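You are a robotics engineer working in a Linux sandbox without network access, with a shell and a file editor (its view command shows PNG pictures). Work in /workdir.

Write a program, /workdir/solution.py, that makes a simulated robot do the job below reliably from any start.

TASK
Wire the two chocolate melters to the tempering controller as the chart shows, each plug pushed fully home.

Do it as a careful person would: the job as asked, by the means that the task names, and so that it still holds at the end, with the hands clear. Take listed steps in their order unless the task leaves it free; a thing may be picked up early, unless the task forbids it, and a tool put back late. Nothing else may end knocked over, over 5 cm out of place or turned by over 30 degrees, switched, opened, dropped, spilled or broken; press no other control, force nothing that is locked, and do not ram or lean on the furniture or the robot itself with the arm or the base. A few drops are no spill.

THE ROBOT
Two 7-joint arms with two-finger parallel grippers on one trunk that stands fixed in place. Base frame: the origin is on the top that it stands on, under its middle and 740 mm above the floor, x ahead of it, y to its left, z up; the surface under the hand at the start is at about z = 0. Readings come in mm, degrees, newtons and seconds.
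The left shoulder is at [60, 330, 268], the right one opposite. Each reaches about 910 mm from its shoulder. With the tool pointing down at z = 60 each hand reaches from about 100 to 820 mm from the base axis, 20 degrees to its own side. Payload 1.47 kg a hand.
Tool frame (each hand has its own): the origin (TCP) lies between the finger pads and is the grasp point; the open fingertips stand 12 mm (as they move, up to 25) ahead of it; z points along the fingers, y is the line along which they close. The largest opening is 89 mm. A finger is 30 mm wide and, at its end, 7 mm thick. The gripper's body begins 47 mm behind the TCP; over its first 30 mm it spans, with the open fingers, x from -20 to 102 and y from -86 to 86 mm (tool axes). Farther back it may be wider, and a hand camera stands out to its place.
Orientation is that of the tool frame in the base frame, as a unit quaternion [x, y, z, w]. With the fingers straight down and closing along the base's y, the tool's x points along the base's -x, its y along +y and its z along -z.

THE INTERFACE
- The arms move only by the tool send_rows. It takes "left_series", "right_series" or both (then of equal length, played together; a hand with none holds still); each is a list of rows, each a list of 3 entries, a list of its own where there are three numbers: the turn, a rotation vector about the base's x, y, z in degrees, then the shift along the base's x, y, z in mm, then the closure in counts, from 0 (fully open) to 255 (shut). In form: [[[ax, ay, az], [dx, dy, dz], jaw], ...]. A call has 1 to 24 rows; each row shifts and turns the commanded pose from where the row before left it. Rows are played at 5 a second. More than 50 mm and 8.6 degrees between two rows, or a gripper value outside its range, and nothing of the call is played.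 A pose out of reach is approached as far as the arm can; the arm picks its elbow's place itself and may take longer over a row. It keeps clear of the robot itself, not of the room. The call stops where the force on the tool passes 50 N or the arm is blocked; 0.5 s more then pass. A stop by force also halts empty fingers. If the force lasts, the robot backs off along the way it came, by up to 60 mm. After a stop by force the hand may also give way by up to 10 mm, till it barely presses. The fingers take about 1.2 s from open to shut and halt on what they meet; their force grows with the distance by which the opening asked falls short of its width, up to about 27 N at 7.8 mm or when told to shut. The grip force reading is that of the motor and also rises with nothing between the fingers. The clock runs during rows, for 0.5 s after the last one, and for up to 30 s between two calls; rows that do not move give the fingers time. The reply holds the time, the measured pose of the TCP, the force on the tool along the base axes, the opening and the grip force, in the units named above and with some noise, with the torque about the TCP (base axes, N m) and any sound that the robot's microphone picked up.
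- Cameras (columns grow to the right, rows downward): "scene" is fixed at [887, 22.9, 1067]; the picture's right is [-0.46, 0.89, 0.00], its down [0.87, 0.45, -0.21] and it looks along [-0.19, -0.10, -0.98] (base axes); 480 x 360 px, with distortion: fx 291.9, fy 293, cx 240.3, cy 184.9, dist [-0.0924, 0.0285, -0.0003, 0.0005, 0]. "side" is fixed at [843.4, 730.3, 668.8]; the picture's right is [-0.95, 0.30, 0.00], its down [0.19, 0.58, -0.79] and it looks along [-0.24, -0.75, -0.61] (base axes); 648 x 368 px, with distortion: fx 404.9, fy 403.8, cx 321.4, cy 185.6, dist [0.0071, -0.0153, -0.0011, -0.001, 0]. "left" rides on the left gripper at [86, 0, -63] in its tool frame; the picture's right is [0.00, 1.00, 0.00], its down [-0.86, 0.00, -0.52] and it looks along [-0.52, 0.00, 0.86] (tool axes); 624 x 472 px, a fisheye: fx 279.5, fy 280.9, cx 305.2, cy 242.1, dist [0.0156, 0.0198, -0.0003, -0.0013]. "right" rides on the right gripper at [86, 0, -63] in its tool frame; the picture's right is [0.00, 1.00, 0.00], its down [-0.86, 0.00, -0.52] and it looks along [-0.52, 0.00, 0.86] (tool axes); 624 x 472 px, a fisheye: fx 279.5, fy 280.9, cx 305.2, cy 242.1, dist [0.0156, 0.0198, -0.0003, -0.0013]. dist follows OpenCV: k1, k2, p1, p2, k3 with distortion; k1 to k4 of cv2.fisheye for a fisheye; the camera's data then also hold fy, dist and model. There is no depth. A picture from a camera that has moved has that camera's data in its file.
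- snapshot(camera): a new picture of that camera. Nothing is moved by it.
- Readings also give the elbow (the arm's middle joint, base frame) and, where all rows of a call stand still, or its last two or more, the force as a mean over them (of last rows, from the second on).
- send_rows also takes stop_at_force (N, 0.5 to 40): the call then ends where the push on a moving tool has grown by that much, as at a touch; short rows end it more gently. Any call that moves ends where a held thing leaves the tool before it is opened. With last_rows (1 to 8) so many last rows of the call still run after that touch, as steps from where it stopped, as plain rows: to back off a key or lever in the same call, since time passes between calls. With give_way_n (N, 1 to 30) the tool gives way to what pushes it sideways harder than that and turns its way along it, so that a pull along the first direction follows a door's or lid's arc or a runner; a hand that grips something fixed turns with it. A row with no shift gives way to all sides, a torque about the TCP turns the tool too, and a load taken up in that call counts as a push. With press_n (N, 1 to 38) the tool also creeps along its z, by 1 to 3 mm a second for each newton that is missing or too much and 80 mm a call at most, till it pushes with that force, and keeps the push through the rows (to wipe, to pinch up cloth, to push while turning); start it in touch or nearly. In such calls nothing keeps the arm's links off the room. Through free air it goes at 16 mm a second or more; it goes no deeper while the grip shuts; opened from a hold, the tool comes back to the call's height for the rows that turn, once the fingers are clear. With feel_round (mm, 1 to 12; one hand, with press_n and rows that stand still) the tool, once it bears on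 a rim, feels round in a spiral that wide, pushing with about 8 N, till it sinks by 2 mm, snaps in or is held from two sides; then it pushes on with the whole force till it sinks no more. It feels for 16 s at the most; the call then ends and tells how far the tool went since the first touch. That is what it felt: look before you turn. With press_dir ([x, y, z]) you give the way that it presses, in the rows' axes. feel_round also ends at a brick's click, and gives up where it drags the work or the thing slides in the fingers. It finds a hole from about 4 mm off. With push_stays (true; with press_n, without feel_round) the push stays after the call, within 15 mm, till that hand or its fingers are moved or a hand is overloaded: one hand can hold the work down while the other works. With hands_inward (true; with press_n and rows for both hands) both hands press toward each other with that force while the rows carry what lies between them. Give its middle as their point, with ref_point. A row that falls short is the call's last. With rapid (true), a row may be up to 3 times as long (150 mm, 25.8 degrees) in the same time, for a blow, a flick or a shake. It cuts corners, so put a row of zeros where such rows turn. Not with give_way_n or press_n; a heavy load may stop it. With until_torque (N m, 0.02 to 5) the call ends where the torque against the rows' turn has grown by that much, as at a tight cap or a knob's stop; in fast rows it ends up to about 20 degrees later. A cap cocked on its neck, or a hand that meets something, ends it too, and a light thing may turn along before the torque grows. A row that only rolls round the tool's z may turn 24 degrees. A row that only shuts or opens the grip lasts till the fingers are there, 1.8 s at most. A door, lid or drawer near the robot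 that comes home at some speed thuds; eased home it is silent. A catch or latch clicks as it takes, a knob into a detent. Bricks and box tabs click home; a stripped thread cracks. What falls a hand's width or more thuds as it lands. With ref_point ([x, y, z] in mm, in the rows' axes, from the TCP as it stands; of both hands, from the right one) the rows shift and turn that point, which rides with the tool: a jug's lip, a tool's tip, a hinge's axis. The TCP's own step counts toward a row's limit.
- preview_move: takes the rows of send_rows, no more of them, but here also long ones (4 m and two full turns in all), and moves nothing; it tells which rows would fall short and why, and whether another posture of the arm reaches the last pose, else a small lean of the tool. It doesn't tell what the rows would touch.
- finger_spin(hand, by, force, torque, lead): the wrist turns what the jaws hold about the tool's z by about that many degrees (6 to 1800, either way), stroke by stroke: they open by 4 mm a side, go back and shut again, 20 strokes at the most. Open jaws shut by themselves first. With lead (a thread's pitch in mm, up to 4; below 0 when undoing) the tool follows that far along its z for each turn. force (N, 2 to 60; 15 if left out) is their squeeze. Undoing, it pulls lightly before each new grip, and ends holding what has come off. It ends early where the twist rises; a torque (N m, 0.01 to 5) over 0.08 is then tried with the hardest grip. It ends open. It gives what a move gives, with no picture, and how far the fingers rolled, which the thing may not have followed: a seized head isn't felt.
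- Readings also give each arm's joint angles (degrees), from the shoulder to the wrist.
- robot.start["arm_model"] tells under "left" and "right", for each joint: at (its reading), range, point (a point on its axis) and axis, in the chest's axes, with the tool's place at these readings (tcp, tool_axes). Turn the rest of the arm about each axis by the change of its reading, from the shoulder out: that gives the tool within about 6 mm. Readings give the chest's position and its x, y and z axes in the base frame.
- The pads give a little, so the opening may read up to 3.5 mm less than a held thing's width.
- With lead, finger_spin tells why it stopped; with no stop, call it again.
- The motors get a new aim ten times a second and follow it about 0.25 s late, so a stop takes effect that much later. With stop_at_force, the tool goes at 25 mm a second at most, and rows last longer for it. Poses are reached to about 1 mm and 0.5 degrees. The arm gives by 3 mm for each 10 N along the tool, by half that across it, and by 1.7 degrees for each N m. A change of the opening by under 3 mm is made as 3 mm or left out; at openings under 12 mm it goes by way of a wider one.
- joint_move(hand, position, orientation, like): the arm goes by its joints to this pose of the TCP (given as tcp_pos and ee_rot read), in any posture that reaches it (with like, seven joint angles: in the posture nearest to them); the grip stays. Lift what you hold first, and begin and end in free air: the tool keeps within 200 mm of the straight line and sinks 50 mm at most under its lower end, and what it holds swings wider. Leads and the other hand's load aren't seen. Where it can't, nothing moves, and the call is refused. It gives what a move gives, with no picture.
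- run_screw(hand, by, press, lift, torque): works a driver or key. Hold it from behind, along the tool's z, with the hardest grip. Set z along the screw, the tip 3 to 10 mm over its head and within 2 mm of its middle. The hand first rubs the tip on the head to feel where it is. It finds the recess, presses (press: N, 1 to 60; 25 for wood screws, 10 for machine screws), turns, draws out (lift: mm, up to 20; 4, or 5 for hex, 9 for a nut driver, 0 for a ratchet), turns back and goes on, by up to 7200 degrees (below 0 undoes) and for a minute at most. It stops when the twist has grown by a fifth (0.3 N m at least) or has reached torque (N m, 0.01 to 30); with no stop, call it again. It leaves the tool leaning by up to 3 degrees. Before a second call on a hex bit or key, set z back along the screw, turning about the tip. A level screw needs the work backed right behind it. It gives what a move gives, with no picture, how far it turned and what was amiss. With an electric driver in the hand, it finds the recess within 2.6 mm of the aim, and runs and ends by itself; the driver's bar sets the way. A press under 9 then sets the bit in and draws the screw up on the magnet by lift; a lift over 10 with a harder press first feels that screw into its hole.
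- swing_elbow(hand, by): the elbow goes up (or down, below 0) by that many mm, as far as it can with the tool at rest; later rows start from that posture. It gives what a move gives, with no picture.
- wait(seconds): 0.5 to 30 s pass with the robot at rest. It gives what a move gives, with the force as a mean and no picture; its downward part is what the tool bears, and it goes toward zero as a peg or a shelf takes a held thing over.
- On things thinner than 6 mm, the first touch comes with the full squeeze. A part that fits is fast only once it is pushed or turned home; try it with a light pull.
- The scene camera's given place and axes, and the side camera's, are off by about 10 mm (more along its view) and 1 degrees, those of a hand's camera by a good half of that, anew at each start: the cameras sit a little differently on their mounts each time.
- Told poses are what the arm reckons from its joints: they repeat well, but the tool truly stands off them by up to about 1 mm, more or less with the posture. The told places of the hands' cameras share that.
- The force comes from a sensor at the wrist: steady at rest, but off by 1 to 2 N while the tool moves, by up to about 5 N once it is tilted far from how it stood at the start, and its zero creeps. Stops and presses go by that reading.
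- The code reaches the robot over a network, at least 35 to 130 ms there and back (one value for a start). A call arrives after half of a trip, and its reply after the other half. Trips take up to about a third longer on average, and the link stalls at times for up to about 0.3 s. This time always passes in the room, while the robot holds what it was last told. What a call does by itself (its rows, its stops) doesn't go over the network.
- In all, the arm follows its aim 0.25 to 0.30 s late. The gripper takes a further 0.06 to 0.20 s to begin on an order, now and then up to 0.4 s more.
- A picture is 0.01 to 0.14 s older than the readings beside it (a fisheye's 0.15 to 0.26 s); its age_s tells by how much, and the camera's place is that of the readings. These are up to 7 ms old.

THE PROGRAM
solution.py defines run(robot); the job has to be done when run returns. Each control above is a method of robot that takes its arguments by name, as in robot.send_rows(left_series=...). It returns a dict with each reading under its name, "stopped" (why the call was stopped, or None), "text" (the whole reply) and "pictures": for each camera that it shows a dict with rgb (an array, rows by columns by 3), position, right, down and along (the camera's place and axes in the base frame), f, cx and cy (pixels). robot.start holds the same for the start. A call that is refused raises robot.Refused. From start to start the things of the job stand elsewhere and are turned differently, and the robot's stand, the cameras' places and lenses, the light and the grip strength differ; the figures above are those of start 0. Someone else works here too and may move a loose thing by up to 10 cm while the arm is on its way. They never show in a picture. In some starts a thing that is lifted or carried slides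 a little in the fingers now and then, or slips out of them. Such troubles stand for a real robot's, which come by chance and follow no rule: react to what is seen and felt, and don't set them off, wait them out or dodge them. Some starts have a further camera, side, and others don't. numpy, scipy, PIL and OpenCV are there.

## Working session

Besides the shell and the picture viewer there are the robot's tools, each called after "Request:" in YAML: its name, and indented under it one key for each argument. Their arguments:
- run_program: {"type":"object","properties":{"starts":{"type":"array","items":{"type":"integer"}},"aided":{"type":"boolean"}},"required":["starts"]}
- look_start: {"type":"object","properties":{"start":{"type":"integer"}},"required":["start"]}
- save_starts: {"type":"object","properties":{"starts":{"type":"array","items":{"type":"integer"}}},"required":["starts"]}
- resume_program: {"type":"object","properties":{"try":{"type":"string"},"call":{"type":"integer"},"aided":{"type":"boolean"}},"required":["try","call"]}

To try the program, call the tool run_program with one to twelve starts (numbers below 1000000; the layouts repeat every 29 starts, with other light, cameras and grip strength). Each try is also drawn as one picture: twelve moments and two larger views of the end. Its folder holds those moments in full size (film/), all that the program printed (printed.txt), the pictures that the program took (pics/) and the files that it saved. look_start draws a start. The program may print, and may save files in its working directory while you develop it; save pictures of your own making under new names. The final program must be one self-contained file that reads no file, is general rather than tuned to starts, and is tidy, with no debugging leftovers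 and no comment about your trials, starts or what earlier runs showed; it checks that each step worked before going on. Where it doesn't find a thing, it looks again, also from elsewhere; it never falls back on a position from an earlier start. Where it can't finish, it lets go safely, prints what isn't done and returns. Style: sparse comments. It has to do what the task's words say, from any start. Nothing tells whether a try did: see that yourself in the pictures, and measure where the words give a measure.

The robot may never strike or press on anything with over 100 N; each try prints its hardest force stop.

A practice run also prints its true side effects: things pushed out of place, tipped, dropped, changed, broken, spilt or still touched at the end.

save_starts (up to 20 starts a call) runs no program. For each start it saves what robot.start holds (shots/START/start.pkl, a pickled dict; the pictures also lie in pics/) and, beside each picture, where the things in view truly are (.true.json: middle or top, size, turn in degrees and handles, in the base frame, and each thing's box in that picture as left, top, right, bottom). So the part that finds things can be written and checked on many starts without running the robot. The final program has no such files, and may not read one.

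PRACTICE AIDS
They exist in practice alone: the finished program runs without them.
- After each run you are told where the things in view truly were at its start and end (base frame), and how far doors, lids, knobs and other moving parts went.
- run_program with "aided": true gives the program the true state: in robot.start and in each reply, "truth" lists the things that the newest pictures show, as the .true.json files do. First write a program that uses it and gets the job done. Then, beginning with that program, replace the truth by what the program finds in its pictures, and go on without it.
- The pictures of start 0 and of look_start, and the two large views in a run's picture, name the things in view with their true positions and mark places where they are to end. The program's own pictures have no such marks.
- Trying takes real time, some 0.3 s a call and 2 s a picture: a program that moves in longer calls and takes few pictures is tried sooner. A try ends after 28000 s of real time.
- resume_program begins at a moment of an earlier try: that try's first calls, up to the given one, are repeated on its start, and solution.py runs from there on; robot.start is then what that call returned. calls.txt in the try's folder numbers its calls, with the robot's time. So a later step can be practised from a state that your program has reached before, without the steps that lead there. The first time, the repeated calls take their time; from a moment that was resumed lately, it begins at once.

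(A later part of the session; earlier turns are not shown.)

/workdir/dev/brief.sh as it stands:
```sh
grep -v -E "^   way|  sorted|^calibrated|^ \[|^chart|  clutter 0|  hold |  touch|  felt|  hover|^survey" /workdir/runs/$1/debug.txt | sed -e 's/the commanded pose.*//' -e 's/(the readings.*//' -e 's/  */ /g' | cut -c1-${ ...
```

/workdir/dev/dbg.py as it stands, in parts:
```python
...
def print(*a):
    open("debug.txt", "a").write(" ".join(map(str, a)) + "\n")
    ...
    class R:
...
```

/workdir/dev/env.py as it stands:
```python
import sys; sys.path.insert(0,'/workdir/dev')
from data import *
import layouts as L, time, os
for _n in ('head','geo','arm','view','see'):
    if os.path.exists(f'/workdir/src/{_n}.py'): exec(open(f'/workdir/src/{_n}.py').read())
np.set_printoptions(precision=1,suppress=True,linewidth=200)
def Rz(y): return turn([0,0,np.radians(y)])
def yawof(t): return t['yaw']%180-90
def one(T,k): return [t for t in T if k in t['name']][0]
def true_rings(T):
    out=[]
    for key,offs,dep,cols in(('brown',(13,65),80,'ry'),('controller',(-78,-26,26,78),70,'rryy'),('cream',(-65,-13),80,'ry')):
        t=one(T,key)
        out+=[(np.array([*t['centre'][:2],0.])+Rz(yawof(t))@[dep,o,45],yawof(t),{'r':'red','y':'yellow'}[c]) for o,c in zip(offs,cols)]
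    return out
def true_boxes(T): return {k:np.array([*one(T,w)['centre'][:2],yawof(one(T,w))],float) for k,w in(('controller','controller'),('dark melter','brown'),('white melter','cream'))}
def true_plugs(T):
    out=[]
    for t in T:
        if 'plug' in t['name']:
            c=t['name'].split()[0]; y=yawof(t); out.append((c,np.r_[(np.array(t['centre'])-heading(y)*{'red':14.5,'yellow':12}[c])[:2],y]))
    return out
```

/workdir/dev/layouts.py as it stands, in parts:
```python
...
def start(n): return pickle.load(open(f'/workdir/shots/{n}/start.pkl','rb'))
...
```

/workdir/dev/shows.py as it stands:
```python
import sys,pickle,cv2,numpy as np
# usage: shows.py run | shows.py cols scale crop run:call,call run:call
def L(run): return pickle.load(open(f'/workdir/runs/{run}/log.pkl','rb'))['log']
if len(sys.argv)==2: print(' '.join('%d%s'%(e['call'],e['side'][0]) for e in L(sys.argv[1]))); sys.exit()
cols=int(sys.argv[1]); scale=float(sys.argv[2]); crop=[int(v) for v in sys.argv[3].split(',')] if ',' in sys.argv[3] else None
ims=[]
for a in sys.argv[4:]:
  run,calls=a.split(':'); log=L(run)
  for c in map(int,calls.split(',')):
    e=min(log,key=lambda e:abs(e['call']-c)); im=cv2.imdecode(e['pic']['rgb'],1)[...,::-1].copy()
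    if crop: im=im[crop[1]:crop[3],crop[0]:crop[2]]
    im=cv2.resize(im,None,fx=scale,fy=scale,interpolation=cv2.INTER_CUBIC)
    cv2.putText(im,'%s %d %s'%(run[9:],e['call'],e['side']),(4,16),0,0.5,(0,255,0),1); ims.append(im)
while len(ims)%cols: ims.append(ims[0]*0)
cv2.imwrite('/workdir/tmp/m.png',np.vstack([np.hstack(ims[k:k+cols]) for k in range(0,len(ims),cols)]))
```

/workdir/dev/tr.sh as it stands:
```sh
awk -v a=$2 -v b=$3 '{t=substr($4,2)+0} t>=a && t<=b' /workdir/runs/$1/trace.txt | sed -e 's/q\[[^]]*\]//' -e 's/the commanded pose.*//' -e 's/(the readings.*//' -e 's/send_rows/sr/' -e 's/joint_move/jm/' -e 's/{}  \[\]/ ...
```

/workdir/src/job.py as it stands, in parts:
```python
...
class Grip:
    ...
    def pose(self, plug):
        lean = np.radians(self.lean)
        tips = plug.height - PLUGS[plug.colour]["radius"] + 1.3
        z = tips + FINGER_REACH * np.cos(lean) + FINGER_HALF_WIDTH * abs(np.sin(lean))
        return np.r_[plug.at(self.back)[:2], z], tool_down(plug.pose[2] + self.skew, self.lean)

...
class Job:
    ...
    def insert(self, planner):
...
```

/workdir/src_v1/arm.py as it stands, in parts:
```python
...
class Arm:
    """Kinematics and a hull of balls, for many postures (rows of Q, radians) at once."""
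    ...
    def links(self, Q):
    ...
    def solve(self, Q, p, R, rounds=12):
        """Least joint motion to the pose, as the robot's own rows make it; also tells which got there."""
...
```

```bash
cd /workdir; for r in 1017 1019 1031 1026 1021; do echo "#### $r"; grep -E "^==|socket [0-9]:|!!|caught|boot|pushed|moved (dark|white|contr)" runs/020_start$r/debug.txt | sed -e 's/the commanded pose.*//' -e 's/(the readings.*//' -e 's/  */ /g' | cut -c1-170; done
```

```text
#### 1017
== ('white melter', 0) 87.80
white melter, socket 1: the box could not be held
== ('white melter', 0) 221.80
 pushed True 21.17 -2.52 [20.7 -5.7 1.7] [-9.7 0.5 29.5]
 box moved white melter [475.5 225.8 -5.7] [474.8 224.3 -6.7]
== ('controller', 1) 332.00
== ('controller', 1) 414.40
== ('controller', 1) 470.50
 !! send_rows right 511.0 stopped in row 2 (right hand): the force on the tool passed its limit at 50 N 
controller, socket 2: the box could not be held
== ('controller', 1) 578.40
 pushed True 8.70 1.13 [ 8.7 -2.2 -2. ] [-6.2 -1.6 21.5]
== ('controller', 0) 671.70
== ('controller', 0) 719.00
 !! send_rows right 755.4 stopped in row 3 (right hand): the force on the tool passed its limit at 50 N 
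controller, socket 1: the right hand did not get to [ 435. -119. 130.]: stopped in row 3 (right hand): the force on the tool passed its limit at 50 N 
== ('controller', 0) 812.10
 pushed True 12.00 -2.37 [12. -0.1 1. ] [-6.9 -0.7 30.3]
== ('dark melter', 0) 906.80
dark melter, socket 1: the box could not be held
== ('dark melter', 0) 999.10
dark melter, socket 1: the box could not be held
== ('dark melter', 0) 1080.10
 pushed True 15.71 -3.08 [16.2 -1.4 0.1] [-8.8 2.9 23.9]
 box moved dark melter [ 485.7 -268. 10. ] [ 483.4 -271. 8.3]
== ('dark melter', 1) 1176.80
 pushed True 14.83 -3.76 [14.3 4.7 0.8] [-9.1 -1.1 32.4]
== ('controller', 2) 1281.10
== ('controller', 2) 1346.50
 pushed True 17.30 -4.87 [17.3 2.2 0. ] [-7.7 2.3 29.8]
 box moved dark melter [ 483.4 -271. 8.3] [ 482.4 -270.2 9.1]
== ('controller', 3) 1434.10
 !! send_rows right 1467.3 stopped in row 3 (right hand): the force on the tool passed its limit at 50 N 
controller, socket 4: the right hand did not get to [434. 37. 130.]: stopped in row 3 (right hand): the force on the tool passed its limit at 50 N 
== ('controller', 3) 1523.30
 pushed True 10.80 -0.16 [10.8 -0.2 0.1] [-5.6 -0.6 28.7]
== ('white melter', 1) 1609.40
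 pushed True 17.00 -1.54 [17. -1. 0.1] [-10. -3.8 26.5]
#### 1019
== ('dark melter', 1) 88.60
== ('dark melter', 1) 169.10
 pushed True 18.40 -1.73 [18.2 2.8 1.3] [-10.2 0.3 30.5]
== ('controller', 2) 291.80
 pushed True 18.39 0.88 [18.4 2.8 1.2] [-10.9 -2.9 33.9]
== ('controller', 3) 408.30
== ('controller', 3) 467.10
== ('controller', 3) 528.10
 !! send_rows right 589.8 stopped in row 2 (left hand): the force on the tool passed its limit at 51 N 
 pushed False 15.50 3.39 [1.6 0.9 0.1] [ 0.8 -1.8 -6.7]
 boot 7 7.20
 !! send_rows right 607.7 stopped in row 2 (left hand): the force on the tool passed its limit at 50 N 
 pushed True 33.10 5.21 [0.4 0.6 0.4] [ 0.6 -2.3 -5.8]
 box moved controller [429.4 74.5 -0.1] [428. 75. 0.6]
== ('white melter', 1) 644.80
white melter, socket 2: the box could not be held
== ('white melter', 1) 761.90
white melter, socket 2: the box could not be held
== ('white melter', 1) 874.80
white melter, socket 2: the box could not be held
== ('white melter', 0) 986.00
 pushed True 9.10 -0.74 [ 9.1 -0.4 0.2] [-5.5 2.4 29.7]
== ('controller', 1) 1099.70
controller, socket 2: the right hand did not get to [558. -42. 35.]: stopped in row 6 (right hand): the force on the tool changed by as much as was asked; 
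== ('controller', 1) 1163.10
controller, socket 2: the fingers met something over the plug
 caught [557. -71. 45.] [0.2 0.2 0.5]
 box moved controller [428. 75. 0.6] [426.3 73.9 -0.4]
== ('controller', 1) 1223.60
controller, socket 2: the right hand did not get to [547. -39. 35.]: stopped in row 4 (right hand): the force on the tool changed by as much as was asked; 
 box moved dark melter [ 430. -174.8 6.4] [ 429.9 -172.3 7.5]
== ('controller', 0) 1286.60
== ('controller', 0) 1381.40
 !! send_rows right 1443.0 stopped in row 2 (left hand): the force on the tool passed its limit at 53 N 
 pushed False 10.81 0.52 [0.3 0.3 0.1] [ 1.5 -2.4 -4.3]
 boot 7 6.80
 !! send_rows right 1452.7 stopped in row 2 (left hand): the force on the tool passed its limit at 60 N 
 pushed False 9.40 6.73 [-0.2 -0.1 -0.2] [ 1. -1.5 -2.8]
controller, socket 1: the plug did not go home
 box moved controller [426.3 73.9 -0.4] [424.4 73.8 -2. ]
== ('controller', 0) 1487.90
 boot 7 8.50
 pushed True 26.14 2.55 [26.1 -1.7 -2. ] [-10.3 -0.5 31.8]
== ('dark melter', 0) 1570.50
 pushed True 22.42 -1.09 [22.3 2.4 -0.2] [-11.5 1.5 31.7]
== ('white melter', 1) 1677.80
 pushed True 18.70 -3.42 [18.7 0. 3.6] [-10.9 -3.5 30.4]
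== ('controller', 1) 1768.40
== ('controller', 1) 1822.70
 pushed True 11.20 -1.17 [11.1 -3.1 0.6] [-5.6 -1.5 30.7]
 box moved controller [424.4 73.8 -2. ] [422.3 71.7 -3. ]
#### 1031
== ('dark melter', 1) 79.30
 pushed True 8.61 -0.16 [ 8.4 -2.4 -0.3] [-4.2 0. 28.9]
== ('controller', 2) 171.90
 !! send_rows left 237.0 stopped in row 2 (right hand): the force on the tool passed its limit at 61 N 
 pushed False 10.70 5.85 [ 0.2 -0.5 0.4] [-1.1 -0.3 1.6]
 boot 7 8.10
 !! send_rows left 246.4 stopped in row 2 (right hand): the force on the tool passed its limit at 64 N 
 pushed False 10.60 6.47 [ 0.8 -0.9 0.3] [-1.2 0.1 2. ]
controller, socket 3: the plug did not go home
== ('controller', 2) 269.10
 boot 7 11.80
 boot 12 7.00
 pushed True 20.70 5.34 [20.7 0.5 0.2] [-12.4 -0.8 36. ]
== ('white melter', 0) 342.90
== ('white melter', 0) 395.90
 pushed True 14.36 -4.27 [13.8 -5.2 0.7] [-7.2 -3.4 24.7]
 box moved white melter [434.1 228.6 -7.6] [432.6 227.7 -8.6]
== ('controller', 1) 482.70
 !! send_rows right 525.9 stopped in row 3 (right hand): the force on the tool passed its limit at 72 N 
controller, socket 2: the right hand did not get to [384. -66. 130.]: stopped in row 3 (right hand): the force on the tool passed its limit at 72 N 
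== ('controller', 1) 556.40
 pushed True 24.60 -5.51 [24.6 1.3 2.9] [-12.2 0.7 31.5]
== ('controller', 3) 655.00
 pushed True 9.20 -1.69 [ 9.2 0. -1.5] [-5.5 -2.7 27.3]
== ('white melter', 1) 734.30
 pushed True 23.22 -3.12 [22.8 -4.5 1.1] [-10.2 1.9 31. ]
 box moved controller [429.8 -24.2 -0. ] [428.4 -22.5 -0.5]
== ('controller', 0) 821.40
controller, socket 1: the fingers closed to 11.1 mm, not on the plug alone
== ('controller', 0) 867.50
== ('controller', 0) 911.50
 !! send_rows right 959.0 stopped in row 12 (right hand): the held thing left the tool; 
== ('controller', 0) 972.80
 !! send_rows right 1014.2 stopped in row 6 (right hand): the force on the tool passed its limit at 50 N 
 pushed True 20.93 -2.50 [20.9 -3.2 1.1] [-10.7 -1.1 34.3]
 box moved controller [428.4 -22.5 -0.5] [427.3 -23.1 -1.4]
== ('dark melter', 0) 1066.70
 pushed True 11.77 0.45 [11.5 -3.1 -1.3] [-6.8 5.7 16.6]
#### 1026
== ('white melter', 0) 94.80
 pushed True 12.00 -0.27 [12.1 -2.5 2.4] [-5.9 -0.6 32.2]
== ('controller', 1) 197.70
 pushed True 14.82 -1.02 [15. -1.5 -0.2] [-9.4 1.3 31.1]
 box moved controller [445. -32.3 4.9] [443.5 -33.1 3.8]
== ('dark melter', 1) 300.60
 pushed True 17.90 -1.59 [17.9 -0.9 1.1] [-10. 1.2 31.4]
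== ('controller', 2) 410.60
 pushed True 16.56 -1.46 [16.4 3. 0.5] [-8.9 -1.7 32.5]
== ('controller', 0) 521.80
 pushed True 9.73 -1.09 [ 9.8 -0.8 -1.9] [-7.1 4.8 27.2]
 box moved controller [443.5 -33.1 3.8] [442.7 -35.1 3.2]
== ('dark melter', 0) 627.40
dark melter, socket 1: the box could not be held
== ('dark melter', 0) 727.40
dark melter, socket 1: the box could not be held
== ('dark melter', 0) 824.20
dark melter, socket 1: the box could not be held
== ('controller', 3) 925.10
controller, socket 4: the right hand did not get to [601. -12. 89.]: stopped in row 5 (right hand): the force on the tool changed by as much as was asked; 
== ('controller', 3) 998.40
controller, socket 4: the fingers met something over the plug
== ('white melter', 1) 1055.30
 pushed True 11.73 0.51 [11.8 -1.7 -1.7] [-6.2 -5.7 23.8]
== ('controller', 3) 1151.80
controller, socket 4: the fingers met something over the plug
== ('controller', 3) 1203.40
controller, socket 4: the fingers met something over the plug
== ('controller', 3) 1257.20
== ('controller', 3) 1305.90
== ('controller', 3) 1402.10
 pushed False 45.08 -2.41 [44.8 6.2 -1.2] [-16.8 -0.4 34.2]
 boot 7 8.50
 pushed True 15.00 -1.47 [15. 0.4 -0.5] [-10.3 0.8 36.8]
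== ('dark melter', 0) 1550.00
 pushed True 13.00 -1.32 [13. 0.3 -0.9] [-5.9 4. 14.9]
 box moved dark melter [ 420.5 -261. 0.2] [ 418.3 -261.2 -0. ]
#### 1021
== ('dark melter', 1) 109.20
 pushed True 21.24 -1.87 [21.2 -1.3 1.8] [-11.1 2.7 31.9]
== ('controller', 2) 229.10
 pushed True 18.81 -1.43 [18.8 2.2 2.4] [-9.7 -0.5 31.9]
== ('white melter', 0) 352.90
== ('white melter', 0) 465.70
 pushed True 13.22 -2.20 [12.8 -4.1 0.4] [-7.4 -1.6 24.8]
 box moved white melter [432.8 217.7 -7.4] [431.5 216.8 -8.6]
== ('controller', 1) 595.00
 pushed True 8.79 -2.64 [ 8.8 -4. -1.5] [-6.5 1.2 25.5]
 box moved controller [435.8 -18.9 0.2] [433.6 -20.5 -0.9]
== ('controller', 0) 705.40
 pushed True 21.27 -5.07 [21.2 -4.7 -0.3] [-10.6 1.2 33.9]
 box moved controller [433.6 -20.5 -0.9] [432. -21.6 -2.3]
== ('dark melter', 0) 810.10
== ('dark melter', 0) 866.40
 pushed True 9.32 -1.29 [ 9.3 -0.7 -1.2] [-4.8 2.8 20.1]
== ('controller', 3) 955.70
 pushed True 14.26 -0.50 [14.3 0.6 -0.3] [-6.6 0.2 31.5]
== ('white melter', 1) 1061.80
white melter, socket 2: the box could not be held
== ('white melter', 1) 1178.30
 pushed True 17.32 -0.89 [17.3 -1.4 1.7] [-8.8 0.1 30.4]
```

```bash
cd /workdir; bash dev/tr.sh 020_start1017 140 175; bash dev/tr.sh 020_start1017 500 525;  bash dev/tr.sh 020_start1017 750 760; bash dev/tr.sh 020_start1031 520 528; bash dev/tr.sh 020_start1031 222 240;
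```

```text
86 jm right t141 [402 160.1 213.1] F[0.7 -0.5 0.0] w0.0  
87 sr right t142 [402 160.4 160.1] F[0.5 -0.5 -0.4] w0.0  
88 sr right t143 [402 160.4 160.5] F[0.8 -0.4 -0.1] w0.0  
89 sr right t146 [402 160.0 153.5] F[0.3 -0.7 0.6] w0.0  {'saf': 4} stopped in row 9 (right hand): changed; 
90 sr right t147 [402 160.2 153.4] F[-1.3 -2.5 5.9] w0.0  
91 sr right t148 [402 160.1 153.4] F[-1.1 -2.2 10.1] w0.0  
92 sr right t149 [402 159.9 153.4] F[-2.0 -3.2 14.8] w0.0  
93 sr right t150 [402 159.8 153.4] F[-2.6 -4.1 19.9] w0.0  
94 sr right t151 [402 159.7 153.4] F[-0.8 -1.8 22.5] w0.0  
95 sr right t152 [402 159.6 153.3] F[-1.2 -2.1 26.1] w0.0  
96 sr right t153 [402 159.5 153.3] F[-0.3 -1.0 26.4] w0.0  
97 sr right t154 [402 159.5 153.3] F[-1.3 -2.6 29.5] w0.0  
98 sr right t156 [396 153.9 203.4] F[0.5 -0.4 -0.2] w0.0  
99 jm right t157 [422 40.9 169.5] F[0.6 -0.6 0.6] w0.0  
100 jm right t159 [491 -131.2 192.1] F[0.1 -0.7 1.3] w0.0  
101 jm right t161 [484 -302.9 228.5] F[-0.3 -1.3 2.1] w0.0  
102 jm right t163 [540 -453.6 329.0] F[0.3 -0.2 0.6] w0.0  
103 sr left t164 [610 147.8 65.0] F[0.0 -0.3 0.0] w14.8  {'saf': 15}  []
104 sr left t166 [611 148.0 88.3] F[0.0 -0.5 0.0] w14.8  {'saf': 5}  []
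105 sr left t168 [621 114.7 87.1] F[-0.2 -0.1 0.2] w14.8  {'saf': 6}  []
106 sr left t171 [620 114.3 28.3] F[0.0 -0.5 0.1] w14.8  {'saf': 4}  []
107 sr left t172 [620 114.4 28.2] F[-0.2 -0.3 0.3] w26.4  

257 jm right t500 [433 -66.6 182.4] F[0.9 -1.0 0.0] w0.0  
258 sr right t501 [436 -65.3 134.7] F[0.5 1.0 9.0] w0.0  
259 sr right t502 [436 -65.1 134.0] F[0.7 0.9 8.7] w0.0  
260 sr right t503 [435 -65.2 133.0] F[2.8 3.3 11.4] w0.0  
261 sr right t504 [435 -65.2 132.8] F[2.7 3.5 11.5] w0.0  
262 sr right t506 [435 -64.9 131.7] F[0.7 -1.1 1.2] w0.0  {'saf': 4} stopped in row 4 (right hand): changed; 
263 sr right t507 [435 -65.4 131.7] F[-0.2 0.5 6.9] w0.0  
264 sr right t508 [435 -65.8 131.7] F[-0.6 0.7 13.9] w0.0  
265 sr right t509 [435 -66.1 131.8] F[-1.9 0.8 20.3] w0.0  
266 sr right t510 [435 -66.5 131.8] F[-6.5 4.3 30.5] w0.0  
267 sr right t511 [434 -67.1 131.7] F[0.4 -1.6 1.1] w0.0  {} stopped in row 2 (right hand): passed its limit at 50 N 
268 sr right t512 [434 -66.9 131.7] F[-0.4 0.5 7.4] w0.0  
269 sr right t513 [434 -67.0 131.7] F[-1.6 1.7 13.1] w0.0  
270 sr right t514 [434 -67.2 131.8] F[-6.6 4.6 24.8] w0.0  
271 sr right t516 [430 -71.1 194.6] F[1.0 -0.7 -0.1] w0.0  
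272 jm right t518 [532 -219.8 255.5] F[0.9 -0.3 -0.1] w0.0  
273 jm right t520 [540 -453.1 329.2] F[0.2 -0.1 0.6] w0.0  
274 sr left t522 [612 -49.8 64.6] F[0.3 -0.6 0.0] w14.8  {'saf': 15}  []
275 sr left t524 [611 -50.1 87.9] F[0.3 -0.7 0.2] w14.8  {'saf': 5}  []
276 sr left t524 [612 -50.3 87.6] F[0.2 -0.7 0.0] w14.8  {'saf': 6}  []

384 sr left t750 [590 -102.6 64.4] F[-0.6 -0.4 -0.4] w14.8  {'saf': 6}  []
385 jm right t752 [526 -253.1 248.6] F[0.8 -0.3 0.0] w0.0  
386 jm right t754 [434 -118.7 181.6] F[1.2 -1.3 0.2] w0.0  
387 sr right t755 [435 -119.8 132.1] F[0.8 -1.1 0.2] w0.0  {} stopped in row 3 (right hand): passed its limit at 50 N 
388 sr right t758 [434 -118.9 209.0] F[1.0 -0.9 0.1] w0.0  
389 jm right t760 [522 -256.6 262.1] F[0.8 -0.4 0.0] w0.0  

317 sr left t520 [541 -50.4 63.6] F[1.0 0.0 -1.1] w14.8  {'saf': 6}  []
318 jm right t522 [535 -291.2 280.6] F[0.0 -0.5 0.6] w0.0  
319 jm right t523 [483 -176.2 240.1] F[-0.2 -0.3 0.1] w0.0  
320 jm right t524 [384 -66.5 181.8] F[-0.2 0.1 0.4] w0.0  
321 sr right t526 [387 -65.9 139.7] F[0.0 -0.2 0.9] w0.0  {} stopped in row 3 (right hand): passed its limit at 72 N 
322 sr right t527 [386 -66.1 215.4] F[-0.3 -0.3 0.7] w0.0  

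141 sr left t222 [535 0.8 66.1] F[0.2 -0.8 1.7] w11.8  {'saf': 3} stopped in row 6 (left hand): changed; 
142 sr left t233 [529 1.0 66.4] F[0.8 -0.6 0.4] w12.6  {'press_n': 6 'feel_round': 7} stopped in row 3 (left hand): it sank and bears again or is held
143 sr left t234 [529 1.2 66.7] F[4.0 -1.8 -1.0] w12.6  {}  [[-5.5 -6.7 17.0]]
144 sr left t235 [529 1.6 66.8] F[8.2 -2.3 -1.8] w11.8  {}  [[-11.6 -8.0 31.9]]
145 sr left t236 [528 1.7 66.9] F[10.7 -1.3 -2.1] w11.8  {}  [[5.0 5.1 15.0]]
146 sr left t237 [528 1.5 66.9] F[0.2 -0.2 0.3] w11.8  {} stopped in row 2 (right hand): passed its limit at 61 N 
147 sr left t238 [528 1.5 66.8] F[0.3 0.2 0.4] w26.3  
148 sr left t240 [551 2.1 56.9] F[0.0 0.0 0.5] w26.3  {'saf': 6}  []
```

```bash
cd /workdir; sed -n 88,95p runs/020_start1017/calls.txt | cut -c1-300; sed -n 85,92p runs/020_start1017/trace.txt | cut -c1-250; cat dev/layouts.py dev/data.py
```

```text
88 143.2 s send_rows
89 145.6 s send_rows
90 146.7 s send_rows
91 147.8 s send_rows
92 148.9 s send_rows
93 150.0 s send_rows
94 151.1 s send_rows
95 152.2 s send_rows
131 joint_move left t239 [635.3, 108.7, 107.3] F[0.4, -1.0, 0.0] w27.6 q[ -8.  54.  48.  70. -34.  80.  28.] {}  []
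132 send_rows left t240 [634.3, 109.9, 107.3] F[0.0, -0.8, 0.2] w27.6 q[ -8.  54.  48.  71. -34.  80.  28.] {}  []
135 send_rows left t242 [625.7, 111.5, 60.0] F[0.0, -1.3, 0.3] w27.6 q[ -9.  56.  46.  76. -35.  75.  29.] {}  []
136 send_rows left t245 [622.8, 111.4, 28.6] F[0.2, -0.8, 0.2] w27.6 q[ -9.  57.  44.  78. -36.  70.  30.] {'stop_at_force': 6}  []
137 send_rows left t247 [622.1, 112.0, 28.9] F[0.1, -1.1, 0.4] w14.8 q[ -9.  57.  45.  79. -36.  70.  30.] {}  []
138 send_rows left t248 [622.2, 112.0, 28.9] F[0.1, -0.8, 0.1] w14.8 q[ -9.  57.  45.  78. -36.  70.  30.] {}  []
139 send_rows left t251 [621.5, 112.5, 89.2] F[0.0, -0.9, -0.1] w14.8 q[-10.  53.  48.  76. -34.  77.  29.] {'stop_at_force': 6}  []
140 send_rows left t253 [604.6, 147.7, 88.5] F[0.1, -0.9, -0.2] w14.8 q[-18.  47.  48.  87. -32.  72.  31.] {'stop_at_force': 6}  []
import json,glob,pickle,numpy as np
def things(n):
    out=[]
    for f in sorted(glob.glob(f'/workdir/shots/{n}/pics/*.true.json')):
        for t in json.load(open(f))['things']:
            if not any(t['name']==o['name'] and np.linalg.norm(np.array(t['centre'])-o['centre'])<2 for o in out): out.append(t)
    return out
def start(n): return pickle.load(open(f'/workdir/shots/{n}/start.pkl','rb'))
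if __name__=='__main__':
    for n in range(29):
        T=things(n); s=start(n)
        g=lambda k:[t for t in T if k in t['name']]
        f=lambda t:'(%d,%d,%d)'%(t['centre'][0],t['centre'][1],(t['yaw']-90+90)%180-90)
        print(n,'chart',*map(f,g('chart')),'D',*map(f,g('brown')),'C',*map(f,g('controller')),'W',*map(f,g('cream')),'| L',np.round(s['left_tcp_pos']),'R',np.round(s['right_tcp_pos']),list(s['pictures']))
        for l in g('lead'):
            c=np.array(l['corners'])[:2,:2]
            col=l['name'].split()[0]
            ps=[min(g(col+' plug'),key=lambda t:np.linalg.norm(t['centre'][:2]-k)) for k in c]
            print('      ',col[0],*map(f,ps),end='')
        print('  others',sorted({t['name'] for t in T if not any(k in t['name'] for k in('plug','lead','melter','controller','chart'))}))
import pickle,cv2,numpy as np,glob
def load(run):
    d=pickle.load(open(f'/workdir/runs/{run}/log.pkl','rb'))
    for e in d['log']: e['pic']['rgb']=cv2.imdecode(e['pic']['rgb'],1)
    return d
def save(ims,cols,scale=1.0,out='/workdir/tmp/m.png'):
    ims=[cv2.resize(np.clip(i,0,255).astype(np.uint8),None,fx=scale,fy=scale,interpolation=cv2.INTER_CUBIC if scale>1 else cv2.INTER_AREA) for i in ims]
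    ims=[np.dstack([i]*3) if i.ndim==2 else i for i in ims]
    h=max(i.shape[0] for i in ims); w=max(i.shape[1] for i in ims); M=np.zeros(((len(ims)+cols-1)//cols*h,cols*w,3),np.uint8)
    for k,i in enumerate(ims): M[k//cols*h:k//cols*h+i.shape[0],k%cols*w:k%cols*w+i.shape[1]]=i
    cv2.imwrite(out,M[...,::-1])
```

```bash
cd /workdir; cat > tmp/comp.py <<'E'
import sys,re,glob; sys.path.insert(0,'/workdir/dev')
exec(open('/workdir/dev/env.py').read())
from scipy.optimize import nnls
np.set_printoptions(precision=2,suppress=True)
pat=re.compile(r'(\d+) (\w+) (\w+) t(\d+) \[([^\]]*)\] F\[([^\]]*)\] w([\d.]+) q\[([^\]]*)\] (\{.*?\}) (.*)')
A=[];B=[];info=[]
for run in sorted(glob.glob('/workdir/runs/020_*')):
    n=int(run.split('start')[1])%29; st=L.start(n); arms={s:Arm(st,s) for s in('left','right')}
    rows=[pat.match(l) for l in open(run+'/trace.txt')]
    rows=[dict(h=m[3],p=np.array(eval('['+m[5]+']')),F=np.array(eval('['+m[6]+']')),w=float(m[7]),q=np.radians(np.array(m[8].split(),float)),o=m[9],s=m[10],name=m[2],t=m[4]) for m in rows if m]
    for i,r in enumerate(rows):
        if r['w']<0.5 and "'stop_at_force': 4" in r['o'] and 'changed' in r['s'] and r['p'][2]>110:
            zero=rows[i-1]['F']; k=i
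            while k+1<len(rows) and rows[k+1]['h']==r['h'] and rows[k+1]['o']=='{}' and abs(rows[k+1]['p'][2]-r['p'][2])<3 and 'stopped' not in rows[k+1]['s'] and rows[k+1]['name']=='send_rows':
                a,b=rows[k],rows[k+1]
                sh=np.clip((a['F']-zero-[0,0,33])*[.4,.4,.25],-4,4)
                d=-(sh-(b['p']-a['p'])); dF=b['F']-a['F']
                arm=arms[r['h']]; Rl,tl=arm.links(b['q'][None]); tcp,R=arm.pose(b['q']); tip=tcp+25*R[:,2]
                axes=np.einsum("nkij,kj->nki",Rl,arm.axes)[0]; pts=(np.einsum("nkij,kj->nki",Rl,arm.points)+tl)[0]
                Jt=np.cross(axes,tcp-pts); Jc=np.cross(axes,tip-pts)
                if k>i:
                    A.append((Jt*(Jc@dF)[:,None]).T/1e6); B.append(d); info.append((run[-4:],a['t'],Jt,dF))
                k+=1
A=np.array(A);B=np.array(B); print(A.shape)
c,res=nnls(A.reshape(-1,7),B.ravel()); print(c,res/np.sqrt(B.size), B.std())
E=A@c-B
for k in range(0,len(A),len(A)//25): 
    Jt=info[k][2]; C=Jt.T@np.diag(c)@Jt/1e6
    print(info[k][:2],'dF',info[k][3],'d',B[k],'pred',A[k]@c,'eig',np.linalg.eigvalsh(C))
E
python3 tmp/comp.py
```

```text
(350, 3, 7)
[0.   1.59 1.53 1.55 0.   0.   0.  ] 0.5321542295625482 1.5945725535969844
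('1016', '133') dF [-2.5  1.5  8.4] d [ 0.96 -0.36  4.  ] pred [ 1.48 -0.56  2.2 ] eig [0.02 0.18 0.61]
('1016', '466') dF [-0.2  0.2  6.8] d [ 1.46 -1.04  4.1 ] pred [ 1.79 -1.18  2.7 ] eig [0.03 0.29 0.69]
('1016', '866') dF [ 1.  -1.8  4. ] d [ 0.76 -1.4   4.1 ] pred [ 0.94 -1.75  4.39] eig [0.07 0.57 1.04]
('1017', '271') dF [-0.1 -0.6  4.8] d [0.66 0.6  4.  ] pred [0.95 1.12 3.84] eig [0.06 0.52 0.98]
('1017', '859') dF [1.  1.5 1.1] d [1.1  0.42 1.73] pred [0.69 0.6  1.22] eig [0.05 0.29 0.79]
('1017', '1046') dF [ 0.7 -0.9  1.8] d [ 0.18 -0.22  1.62] pred [ 0.59 -0.71  2.19] eig [0.06 0.62 1.1 ]
('1017', '1571') dF [0.5 0.8 5. ] d [1.42 1.26 3.53] pred [1.39 1.63 3.77] eig [0.06 0.46 0.89]
('1019', '234') dF [0.5 0.3 2.5] d [0.48 0.06 1.8 ] pred [ 0.75 -0.64  1.91] eig [0.07 0.44 0.95]
('1019', '696') dF [-0.6 -1.5  2.7] d [0.22 0.52 1.55] pred [0.29 0.55 1.86] eig [0.06 0.61 1.06]
('1019', '924') dF [1.5 4.  1.1] d [0.66 1.24 1.8 ] pred [0.42 1.22 2.96] eig [0.06 0.62 1.22]
('1019', '1716') dF [-0.5 -0.4  4.6] d [0.42 1.12 4.  ] pred [0.33 1.43 3.86] eig [0.05 0.65 1.  ]
('1020', '353') dF [-0.5  1.3  6.9] d [1.3  0.78 4.  ] pred [1.81 1.49 3.12] eig [0.04 0.32 0.72]
('1020', '684') dF [-0.8 -1.4  3.3] d [-0.08  0.04  1.65] pred [0.4  0.55 1.76] eig [0.06 0.49 0.87]
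('1021', '165') dF [ 0.9 -0.6  4.4] d [ 1.   -0.92  3.9 ] pred [ 1.37 -1.38  4.19] eig [0.07 0.56 1.02]
('1021', '514') dF [-0.9 -1.2  3. ] d [0.12 0.08 1.7 ] pred [0.28 0.59 1.76] eig [0.07 0.5  0.94]
('1021', '908') dF [0.5 0.1 3.4] d [ 0.66 -0.58  2.62] pred [ 0.88 -0.94  3.05] eig [0.06 0.6  1.02]
('1021', '1221') dF [-1.7 -2.6  5.5] d [0.4  0.72 4.  ] pred [0.55 1.19 3.85] eig [0.07 0.58 1.08]
('1024', '426') dF [-0.2 -0.8  6.7] d [0.94 0.66 4.  ] pred [1.48 1.57 3.67] eig [0.05 0.52 0.81]
('1024', '742') dF [0.5 0.7 6.5] d [ 1.56 -0.3   4.  ] pred [ 2.14 -1.09  3.35] eig [0.04 0.21 0.78]
('1026', '150') dF [ 2.3 -1.2  2.2] d [ 2.06 -0.8   1.9 ] pred [ 1.03 -0.67  1.31] eig [0.   0.21 0.51]
('1026', '575') dF [-0.2 -1.4  6.9] d [ 1.44 -1.74  4.  ] pred [ 1.   -2.06  3.09] eig [0.02 0.49 0.64]
('1026', '772') dF [ 0.7 -1.8  1.5] d [ 0.6  -1.56  2.58] pred [ 0.36 -0.98  2.31] eig [0.07 0.61 1.14]
('1026', '1108') dF [-1.7 -2.4  5.1] d [0.28 0.44 2.3 ] pred [0.27 0.94 2.36] eig [0.05 0.56 0.84]
('1031', '294') dF [-1.  -1.4  7. ] d [1.   0.92 4.  ] pred [1.61 1.32 3.63] eig [0.06 0.33 0.86]
('1031', '693') dF [1.1 0.9 6.6] d [1.3  0.76 3.6 ] pred [2.25 1.53 3.43] eig [0.04 0.37 0.72]
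```

```bash
cd /workdir; cat >> tmp/comp.py <<'E'
print()
X=[]
for k in range(len(A)):
    dF=info[k][3]; X.append(np.c_[A[k],dF])
X=np.array(X); c,res=nnls(X.reshape(-1,8),B.ravel()); print(c,res/np.sqrt(B.size))
# inverse fit: predict dF from d
from scipy.optimize import least_squares
Js=np.array([i[2] for i in info]); dFs=np.array([i[3] for i in info])
def C(x): return np.einsum('nki,k,nkj->nij',Js,np.abs(x[:7]),Js)/1e6+abs(x[7])*np.eye(3)
def f(x): return (np.linalg.solve(C(x),B[...,None])[...,0]-dFs).ravel()
r=least_squares(f,np.r_[[1.5]*7,0.1],loss='soft_l1'); print(np.abs(r.x),np.median(np.abs(r.fun)),np.std(r.fun),dFs.std())
def f2(y): return f(np.r_[[y[0]]*4,[y[1]]*3,y[2]])
r=least_squares(f2,[1.5,1.5,0.1],loss='soft_l1'); print(np.abs(r.x),np.median(np.abs(r.fun)),np.std(r.fun))
def f3(y): return f(np.r_[[y[0]]*7,y[1]])
r=least_squares(f3,[1.5,0.1],loss='soft_l1'); print(np.abs(r.x),np.median(np.abs(r.fun)),np.std(r.fun))
print(np.percentile(np.linalg.eigvalsh(C(np.r_[[r.x[0]]*7,r.x[1]])),[0,50,100],axis=0))
E
python3 tmp/comp.py | tail -8
```

```text
[0.   1.16 0.99 1.35 0.   0.   0.   0.17] 0.3894262869976652
[1.47 1.08 1.57 1.35 0.09 0.   1.5  0.23] 0.5666436393228139 1.0797901206364677 2.798979833590006
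[1.21 0.62 0.22] 0.5847450922173204 1.083055250855347
[1.17 0.23] 0.5737200161700641 1.0870566974057416
[[0.24 0.45 0.66]
 [0.29 0.95 1.09]
 [0.32 1.19 1.28]]
```

```bash
cd /workdir; bash dev/brief.sh 020_start1019 | sed -n '/^== (.controller., 1) 1099/,/^== (.controller., 0) 1381/p'; bash dev/brief.sh 020_start1026 | sed -n '/^== (.controller., 3) 925/,/^== (.dark melter., 0) 1550/p'; python3 dev/shows.py 020_start1019; python3 dev/shows.py 020_start1026
```

```text
== ('controller', 1) 1099.70
 grip right 26 18 0 0.0 gap 74 meets 66 [ 541. -105. 47.] aside cpu 230
 slide [30. 30.] 79.75 0.00 0
controller, socket 2: the right hand did not get to [558. -42. 35.]: stopped in row 6 (right hand): the force on the tool changed by as much as was asked; 
 d0 [ 669. -291. 66.] | c0 [575. -70. 57.] | c1 [534. -90. 42.] | w1 [543. 301. -20.]
== ('controller', 1) 1163.10
 grip right 26 18 20 0.0 gap 66 meets 37 [534. -92. 43.] aside cpu 249
controller, socket 2: the fingers met something over the plug
 caught [557. -71. 45.] [0.2 0.2 0.5]
 box moved controller [428. 75. 0.6] [426.3 73.9 -0.4]
 d0 [ 669. -291. 68.] | c0 [574. -70. 56.] | c1 [534. -90. 42.] | w1 [543. 301. -20.]
== ('controller', 1) 1223.60
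 grip right 14 30 0 0.0 gap 78 meets 65 [534. -92. 43.] aside cpu 266
 slide [30. 30.] 99.77 0.00 0
controller, socket 2: the right hand did not get to [547. -39. 35.]: stopped in row 4 (right hand): the force on the tool changed by as much as was asked; 
 box moved dark melter [ 430. -174.8 6.4] [ 429.9 -172.3 7.5]
 d0 [ 669. -290. 66.] | c0 [568. -58. 48.] | c1 [532. -87. 44.] | w1 [543. 300. -19.]
== ('controller', 0) 1286.60
 grip right 26 -18 40 0.0 gap 63 meets 2 [570. -66. 53.] [567. -5. 35.] cpu 281
 slide [30. -0.] 29.92 0.00 2
 d0 [ 669. -259. 66.] | c0 [532. -21. 19.] | c1 [573. -64. 50.] | w1 [543. 301. -20.]
== ('controller', 0) 1381.40
== ('controller', 3) 925.10
 grip right 14 3 20 0.0 gap 28 meets 4 [575. 29. 19.] [ 640. -186. 27.] cpu 99
 slide [ -0. -45.] 40.80 1.19 2
controller, socket 4: the right hand did not get to [601. -12. 89.]: stopped in row 5 (right hand): the force on the tool changed by as much as was asked; 
 d0 [ 539. -249. 1.] | w1 [573. 318. -29.] | c3 [588. -18. 34.]
== ('controller', 3) 998.40
 grip right 14 3 0 0.0 gap 30 meets 53 [588. -17. 34.] aside cpu 112
controller, socket 4: the fingers met something over the plug
 d0 [ 539. -249. 0.] | w1 [574. 318. -31.] | c3 [588. -17. 32.]
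== ('white melter', 1) 1055.30
 grip left 23 3 0 0 gap 45 meets 0 [574. 318. -31.] socket cpu 119
 slide [0. 0.] 0.00 0.00 2
 pushed True 11.73 0.51 [11.8 -1.7 -1.7] [-6.2 -5.7 23.8]
 d0 [ 539. -250. 1.] | c3 [589. -18. 36.]
== ('controller', 3) 1151.80
 grip right 14 -8 0 0.0 gap 38 meets 48 [588. -17. 36.] aside cpu 126
controller, socket 4: the fingers met something over the plug
 d0 [ 539. -249. 0.] | c3 [588. -17. 33.]
== ('controller', 3) 1203.40
 grip right 14 3 0 0.0 gap 31 meets 40 [586. -16. 33.] aside cpu 136
controller, socket 4: the fingers met something over the plug
 d0 [ 539. -249. 0.] | c3 [585. -17. 33.]
== ('controller', 3) 1257.20
 grip right 4 3 0 0.0 gap 33 meets 38 [585. -16. 33.] aside cpu 146
 slide [ 45. -45.] 17.21 18.13 0
 d0 [ 539. -249. 0.] | c3 [643. -42. 42.]
== ('controller', 3) 1305.90
 grip right -3 -8 160 0.0 gap 15 meets 3 [643. -43. 43.] [650. 98. 34.] cpu 153
 slide [0. 0.] 19.94 19.94 2
 d0 [ 539. -250. 2.] | c3 [650. 99. -82.]
== ('controller', 3) 1402.10
 grip right 23 3 0 18 gap 21 meets 0 [650. 100. -80.] socket cpu 180
 slide [0. 0.] 0.65 0.65 2
 pushed False 45.08 -2.41 [44.8 6.2 -1.2] [-16.8 -0.4 34.2]
 boot 7 8.50
 pushed True 15.00 -1.47 [15. 0.4 -0.5] [-10.3 0.8 36.8]
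 d0 [ 539. -249. 0.]
== ('dark melter', 0) 1550.00
8l 14r 19l 22r 26l 29l 33l 36l 40r 43r 47r 50r 55l 58r 61r 65l 69l 78r 92l 95r 98r 101l 109r 117r 167l 170r 173r 178l 185l 232l 235r 238r 242l 249r 261l 265r 268r 272l 279r 291l 295r 298r 302l 311r 362l 366r 369r 373l 380l 419l 422r 425r 429l 433l 436r 442l 480l 483r 486r 490l 494l 497r 503l 539l 542r 545r 549l 553l 556r 560r 566r 608l 611r 614r 617l 621r 629r 641l 644r 647r 651l 655r 662r 673l 676r 679r 683l 687r 695r 707l 710r 713r 717l 721r 729r 743l 746r 749r 753l 757l 760r 763r 766l 770r 776r 815l 818r 821r 825l 866l 869r 872r 876l 882r 929l 932r 935r 938l 945l 991l 994r 998r 1006r 1020l 1023r 1027r 1035r 1074l 1077r
8l 14r 18l 21r 27l 30l 34l 37l 42r 45r 49r 52r 57l 60r 63r 66l 74r 116l 119r 125r 165l 168r 172l 180r 227l 230r 234l 241l 285l 288r 291r 294l 302r 341l 344r 350r 387l 390r 393r 398l 405r 443l 446r 449r 454l 461r 499l 502r 505r 510l 514l 524r 540l 543r 546r 549l 555l 561r 569l 572r 575r 578l 585l 626l 629r 635l 641r 649l 652r 655r 658l 664l 670r 678l 681r 684r 687l 692l 698r 710l 713r 717r 726r 738l 743r 746r 751l 754l 757r 760r 763l 767l 776r 845l 848r 854r 894l 897r
```

```bash
cd /workdir; rm -f tmp/m.png; python3 dev/shows.py 3 1.0 60,0,560,330 020_start1019:621,629,655 020_start1026:524,555,561
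```

```text
(no output)
```

View /workdir/tmp/m.png

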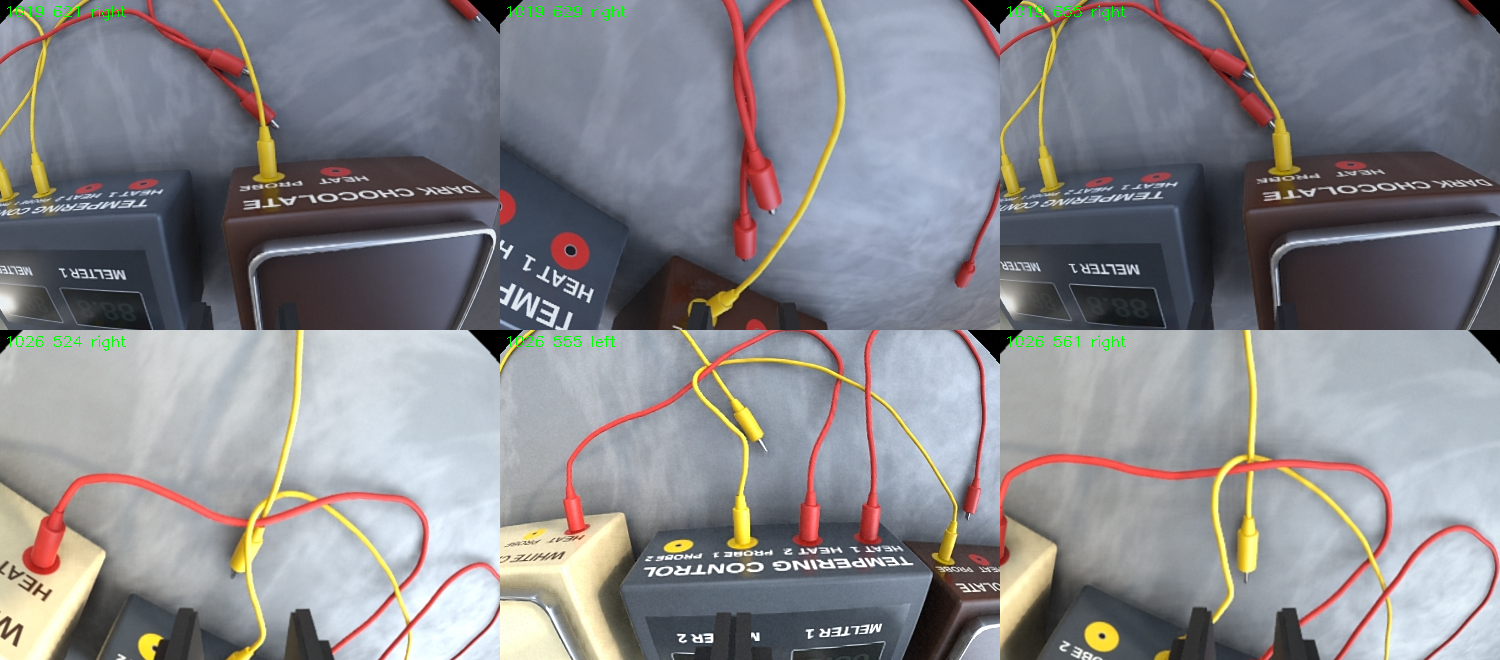

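```bash
cd /workdir; grep -A12 "controller', 3) 1058" runs/020_start1020/debug.txt | cut -c1-150; bash dev/tr.sh 020_start1020 1066 1135 | grep -v " jm "; python3 dev/shows.py 020_start1020 | cut -c300-
```

```text
== ('controller', 3) 1058.50
   way right 2 0 11 [  6.   4. -23.  95.   2.  81. -17.]
   way left 2 0 14 [ 156.  -24. -114.  109.  -25.   63.   52.]
  hover [551.   53.8 -22.7] q0.86 moved [-0.5 -0.7 12.4] err [-0. -0.  3. -2.]
   way right 2 0 25 [  5.   4. -22.  95.   2.  81. -17.]
   way left 2 0 14 [ 167.  -43. -119.   84.  -37.   78.   28.]
  grip left 23 3 0 0 gap 29 meets 0 [551.  54. -23.] socket cpu 224
  hover [551.7  53.4 -23.6] q0.87 moved [ 0.7 -0.4 -0.9] err [-1.  0.  3. -1.]
  slide [0. 0.] 0.00 0.00 2
  hold 40.00 75.00 2.00
   way right 2 0 -3 [ 43.  -3.  -7. 137.  59.  39.  77.]
  touch 11.53 14.00
  felt 8.21 [8.2 0.3 5. ]
579 sr left t1072 [575 42.4 107.3] F[-0.9 -0.1 0.1] w24.7  
582 sr left t1074 [574 43.3 59.5] F[-0.8 0.3 -0.3] w24.7  
583 sr left t1076 [572 44.1 26.9] F[-0.9 0.2 -0.2] w24.7  {'saf': 6}  []
584 sr left t1078 [572 44.1 27.0] F[-0.9 0.1 -0.3] w12.5  
585 sr left t1079 [572 44.1 27.0] F[-1.0 0.2 -0.4] w12.5  
586 sr left t1082 [573 44.1 89.3] F[-0.7 0.6 -0.9] w12.5  {'saf': 8}  []
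587 sr left t1083 [570 48.0 88.4] F[-0.6 0.0 -0.6] w12.5  {'saf': 8}  []
588 sr left t1085 [556 47.9 65.6] F[-0.6 0.1 -0.6] w12.5  {'saf': 6}  []
589 sr right t1086 [539 -468.7 330.1] F[-0.1 -0.1 0.4] w0.0  
592 sr right t1092 [396 19.8 131.4] F[-0.3 -1.7 4.9] w0.0  
593 sr right t1093 [396 19.8 131.4] F[0.1 -1.5 4.7] w0.0  
594 sr right t1094 [396 19.8 131.4] F[-0.2 -0.5 2.0] w0.0  {'saf': 4} stopped in row 3 (right hand): changed; 
595 sr right t1095 [396 19.8 131.4] F[-2.7 -3.5 9.6] w0.0  
596 sr right t1096 [396 19.7 131.4] F[-4.2 -4.3 16.7] w0.0  
597 sr right t1097 [396 19.6 131.4] F[-3.8 -3.3 22.7] w0.0  
598 sr right t1098 [396 19.4 131.4] F[-3.4 -2.3 28.8] w0.0  
599 sr right t1099 [396 19.3 131.4] F[-2.4 -2.8 31.5] w0.0  
600 sr right t1100 [396 19.3 131.4] F[-1.6 -1.7 32.4] w0.0  
601 sr left t1101 [555 48.3 66.1] F[-0.5 0.1 -0.6] w12.5  
602 sr left t1103 [544 47.0 65.9] F[0.7 0.4 -0.6] w12.5  {'saf': 3} stopped in row 6 (left hand): changed; 
603 sr left t1111 [541 46.6 70.8] F[0.2 0.1 -0.1] w12.5  {'press_n': 6 'feel_round': 7} stopped in row 3 (left hand): it sank and bears again or is he
604 sr left t1112 [540 46.6 70.9] F[2.8 -0.1 0.4] w12.5  {}  [[-3.2 -2.3 9.1]]
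605 sr left t1113 [540 46.8 71.1] F[6.4 0.1 0.0] w12.5  {}  [[-4.3 -4.4 16.4]]
606 sr left t1114 [540 46.9 71.3] F[9.2 0.3 0.4] w12.5  {}  [[-6.1 -4.0 23.3]]
607 sr left t1115 [540 46.8 71.3] F[13.1 0.3 0.6] w12.5  {}  [[-6.9 -4.3 28.1]]
608 sr left t1116 [539 46.9 71.4] F[16.8 0.8 0.9] w12.5  {}  [[-9.9 -5.1 34.3]]
609 sr left t1117 [539 47.1 71.7] F[21.2 0.0 -0.6] w12.5  {}  [[-7.3 -2.4 34.2]]
610 sr left t1118 [539 47.0 71.6] F[22.6 1.5 0.4] w12.5  {}  [[-9.6 -4.3 37.1]]
611 sr left t1119 [538 47.1 71.8] F[26.1 1.7 1.4] w12.5  {}  [[-10.4 -3.4 37.4]]
612 sr left t1120 [538 47.2 71.9] F[29.6 1.6 1.8] w12.5  {}  [[-11.2 -2.3 37.2]]
613 sr left t1121 [538 47.3 72.0] F[32.1 2.5 1.4] w12.5  {}  [[-11.1 -2.4 37.4]]
614 sr left t1122 [538 47.2 71.8] F[36.6 1.6 0.7] w12.5  {}  [[-13.5 -2.8 38.6]]
615 sr left t1123 [536 47.0 71.5] F[36.4 3.5 2.5] w12.5  {}  [[-15.8 -3.3 39.8]]
616 sr left t1124 [534 46.9 71.5] F[35.9 3.4 2.6] w12.5  {}  [[-15.7 -3.3 39.6]]
617 sr left t1124 [526 45.9 69.5] F[27.8 4.5 3.6] w12.0  {}  [[-15.6 -1.8 37.8]]
618 sr left t1126 [527 45.5 68.9] F[9.0 7.6 9.3] w12.0  {}  [[-4.6 1.9 32.0]]
619 sr left t1126 [527 45.6 68.8] F[5.5 2.8 3.0] w12.0  {}  [[-3.5 -0.5 33.4]]
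620 sr left t1128 [527 45.5 68.7] F[1.6 3.4 3.9] w12.0  {}  [[-2.8 -1.1 36.4]]
621 sr left t1128 [527 45.6 68.7] F[2.2 -0.6 -0.4] w12.0  {}  [[-2.4 -2.1 36.2]]
622 sr left t1130 [526 45.6 68.2] F[-1.0 0.3 -0.7] w26.0  
623 sr left t1132 [560 47.8 57.3] F[-0.7 0.4 -0.5] w26.0  {'saf': 6}  []
624 sr left t1133 [560 47.8 57.5] F[-1.0 0.5 -0.5] w0.0  
625 sr left t1134 [560 47.8 57.6] F[-0.8 0.5 -0.5] w0.0  
626 sr left t1135 [560 47.8 57.8] F[-0.7 0.5 -0.7] w26.0  

r 544l 547r 551l 557l 569l 572r 576l 581l 645l 648r 652l 658l 668l 671r 675l 680l 690l 693r 697l 703l 713l 716r 720l 726l 736l 739r 743l 749l 759l 762r 765l 768r 771l 774r 777l 780r 783l 786r
```

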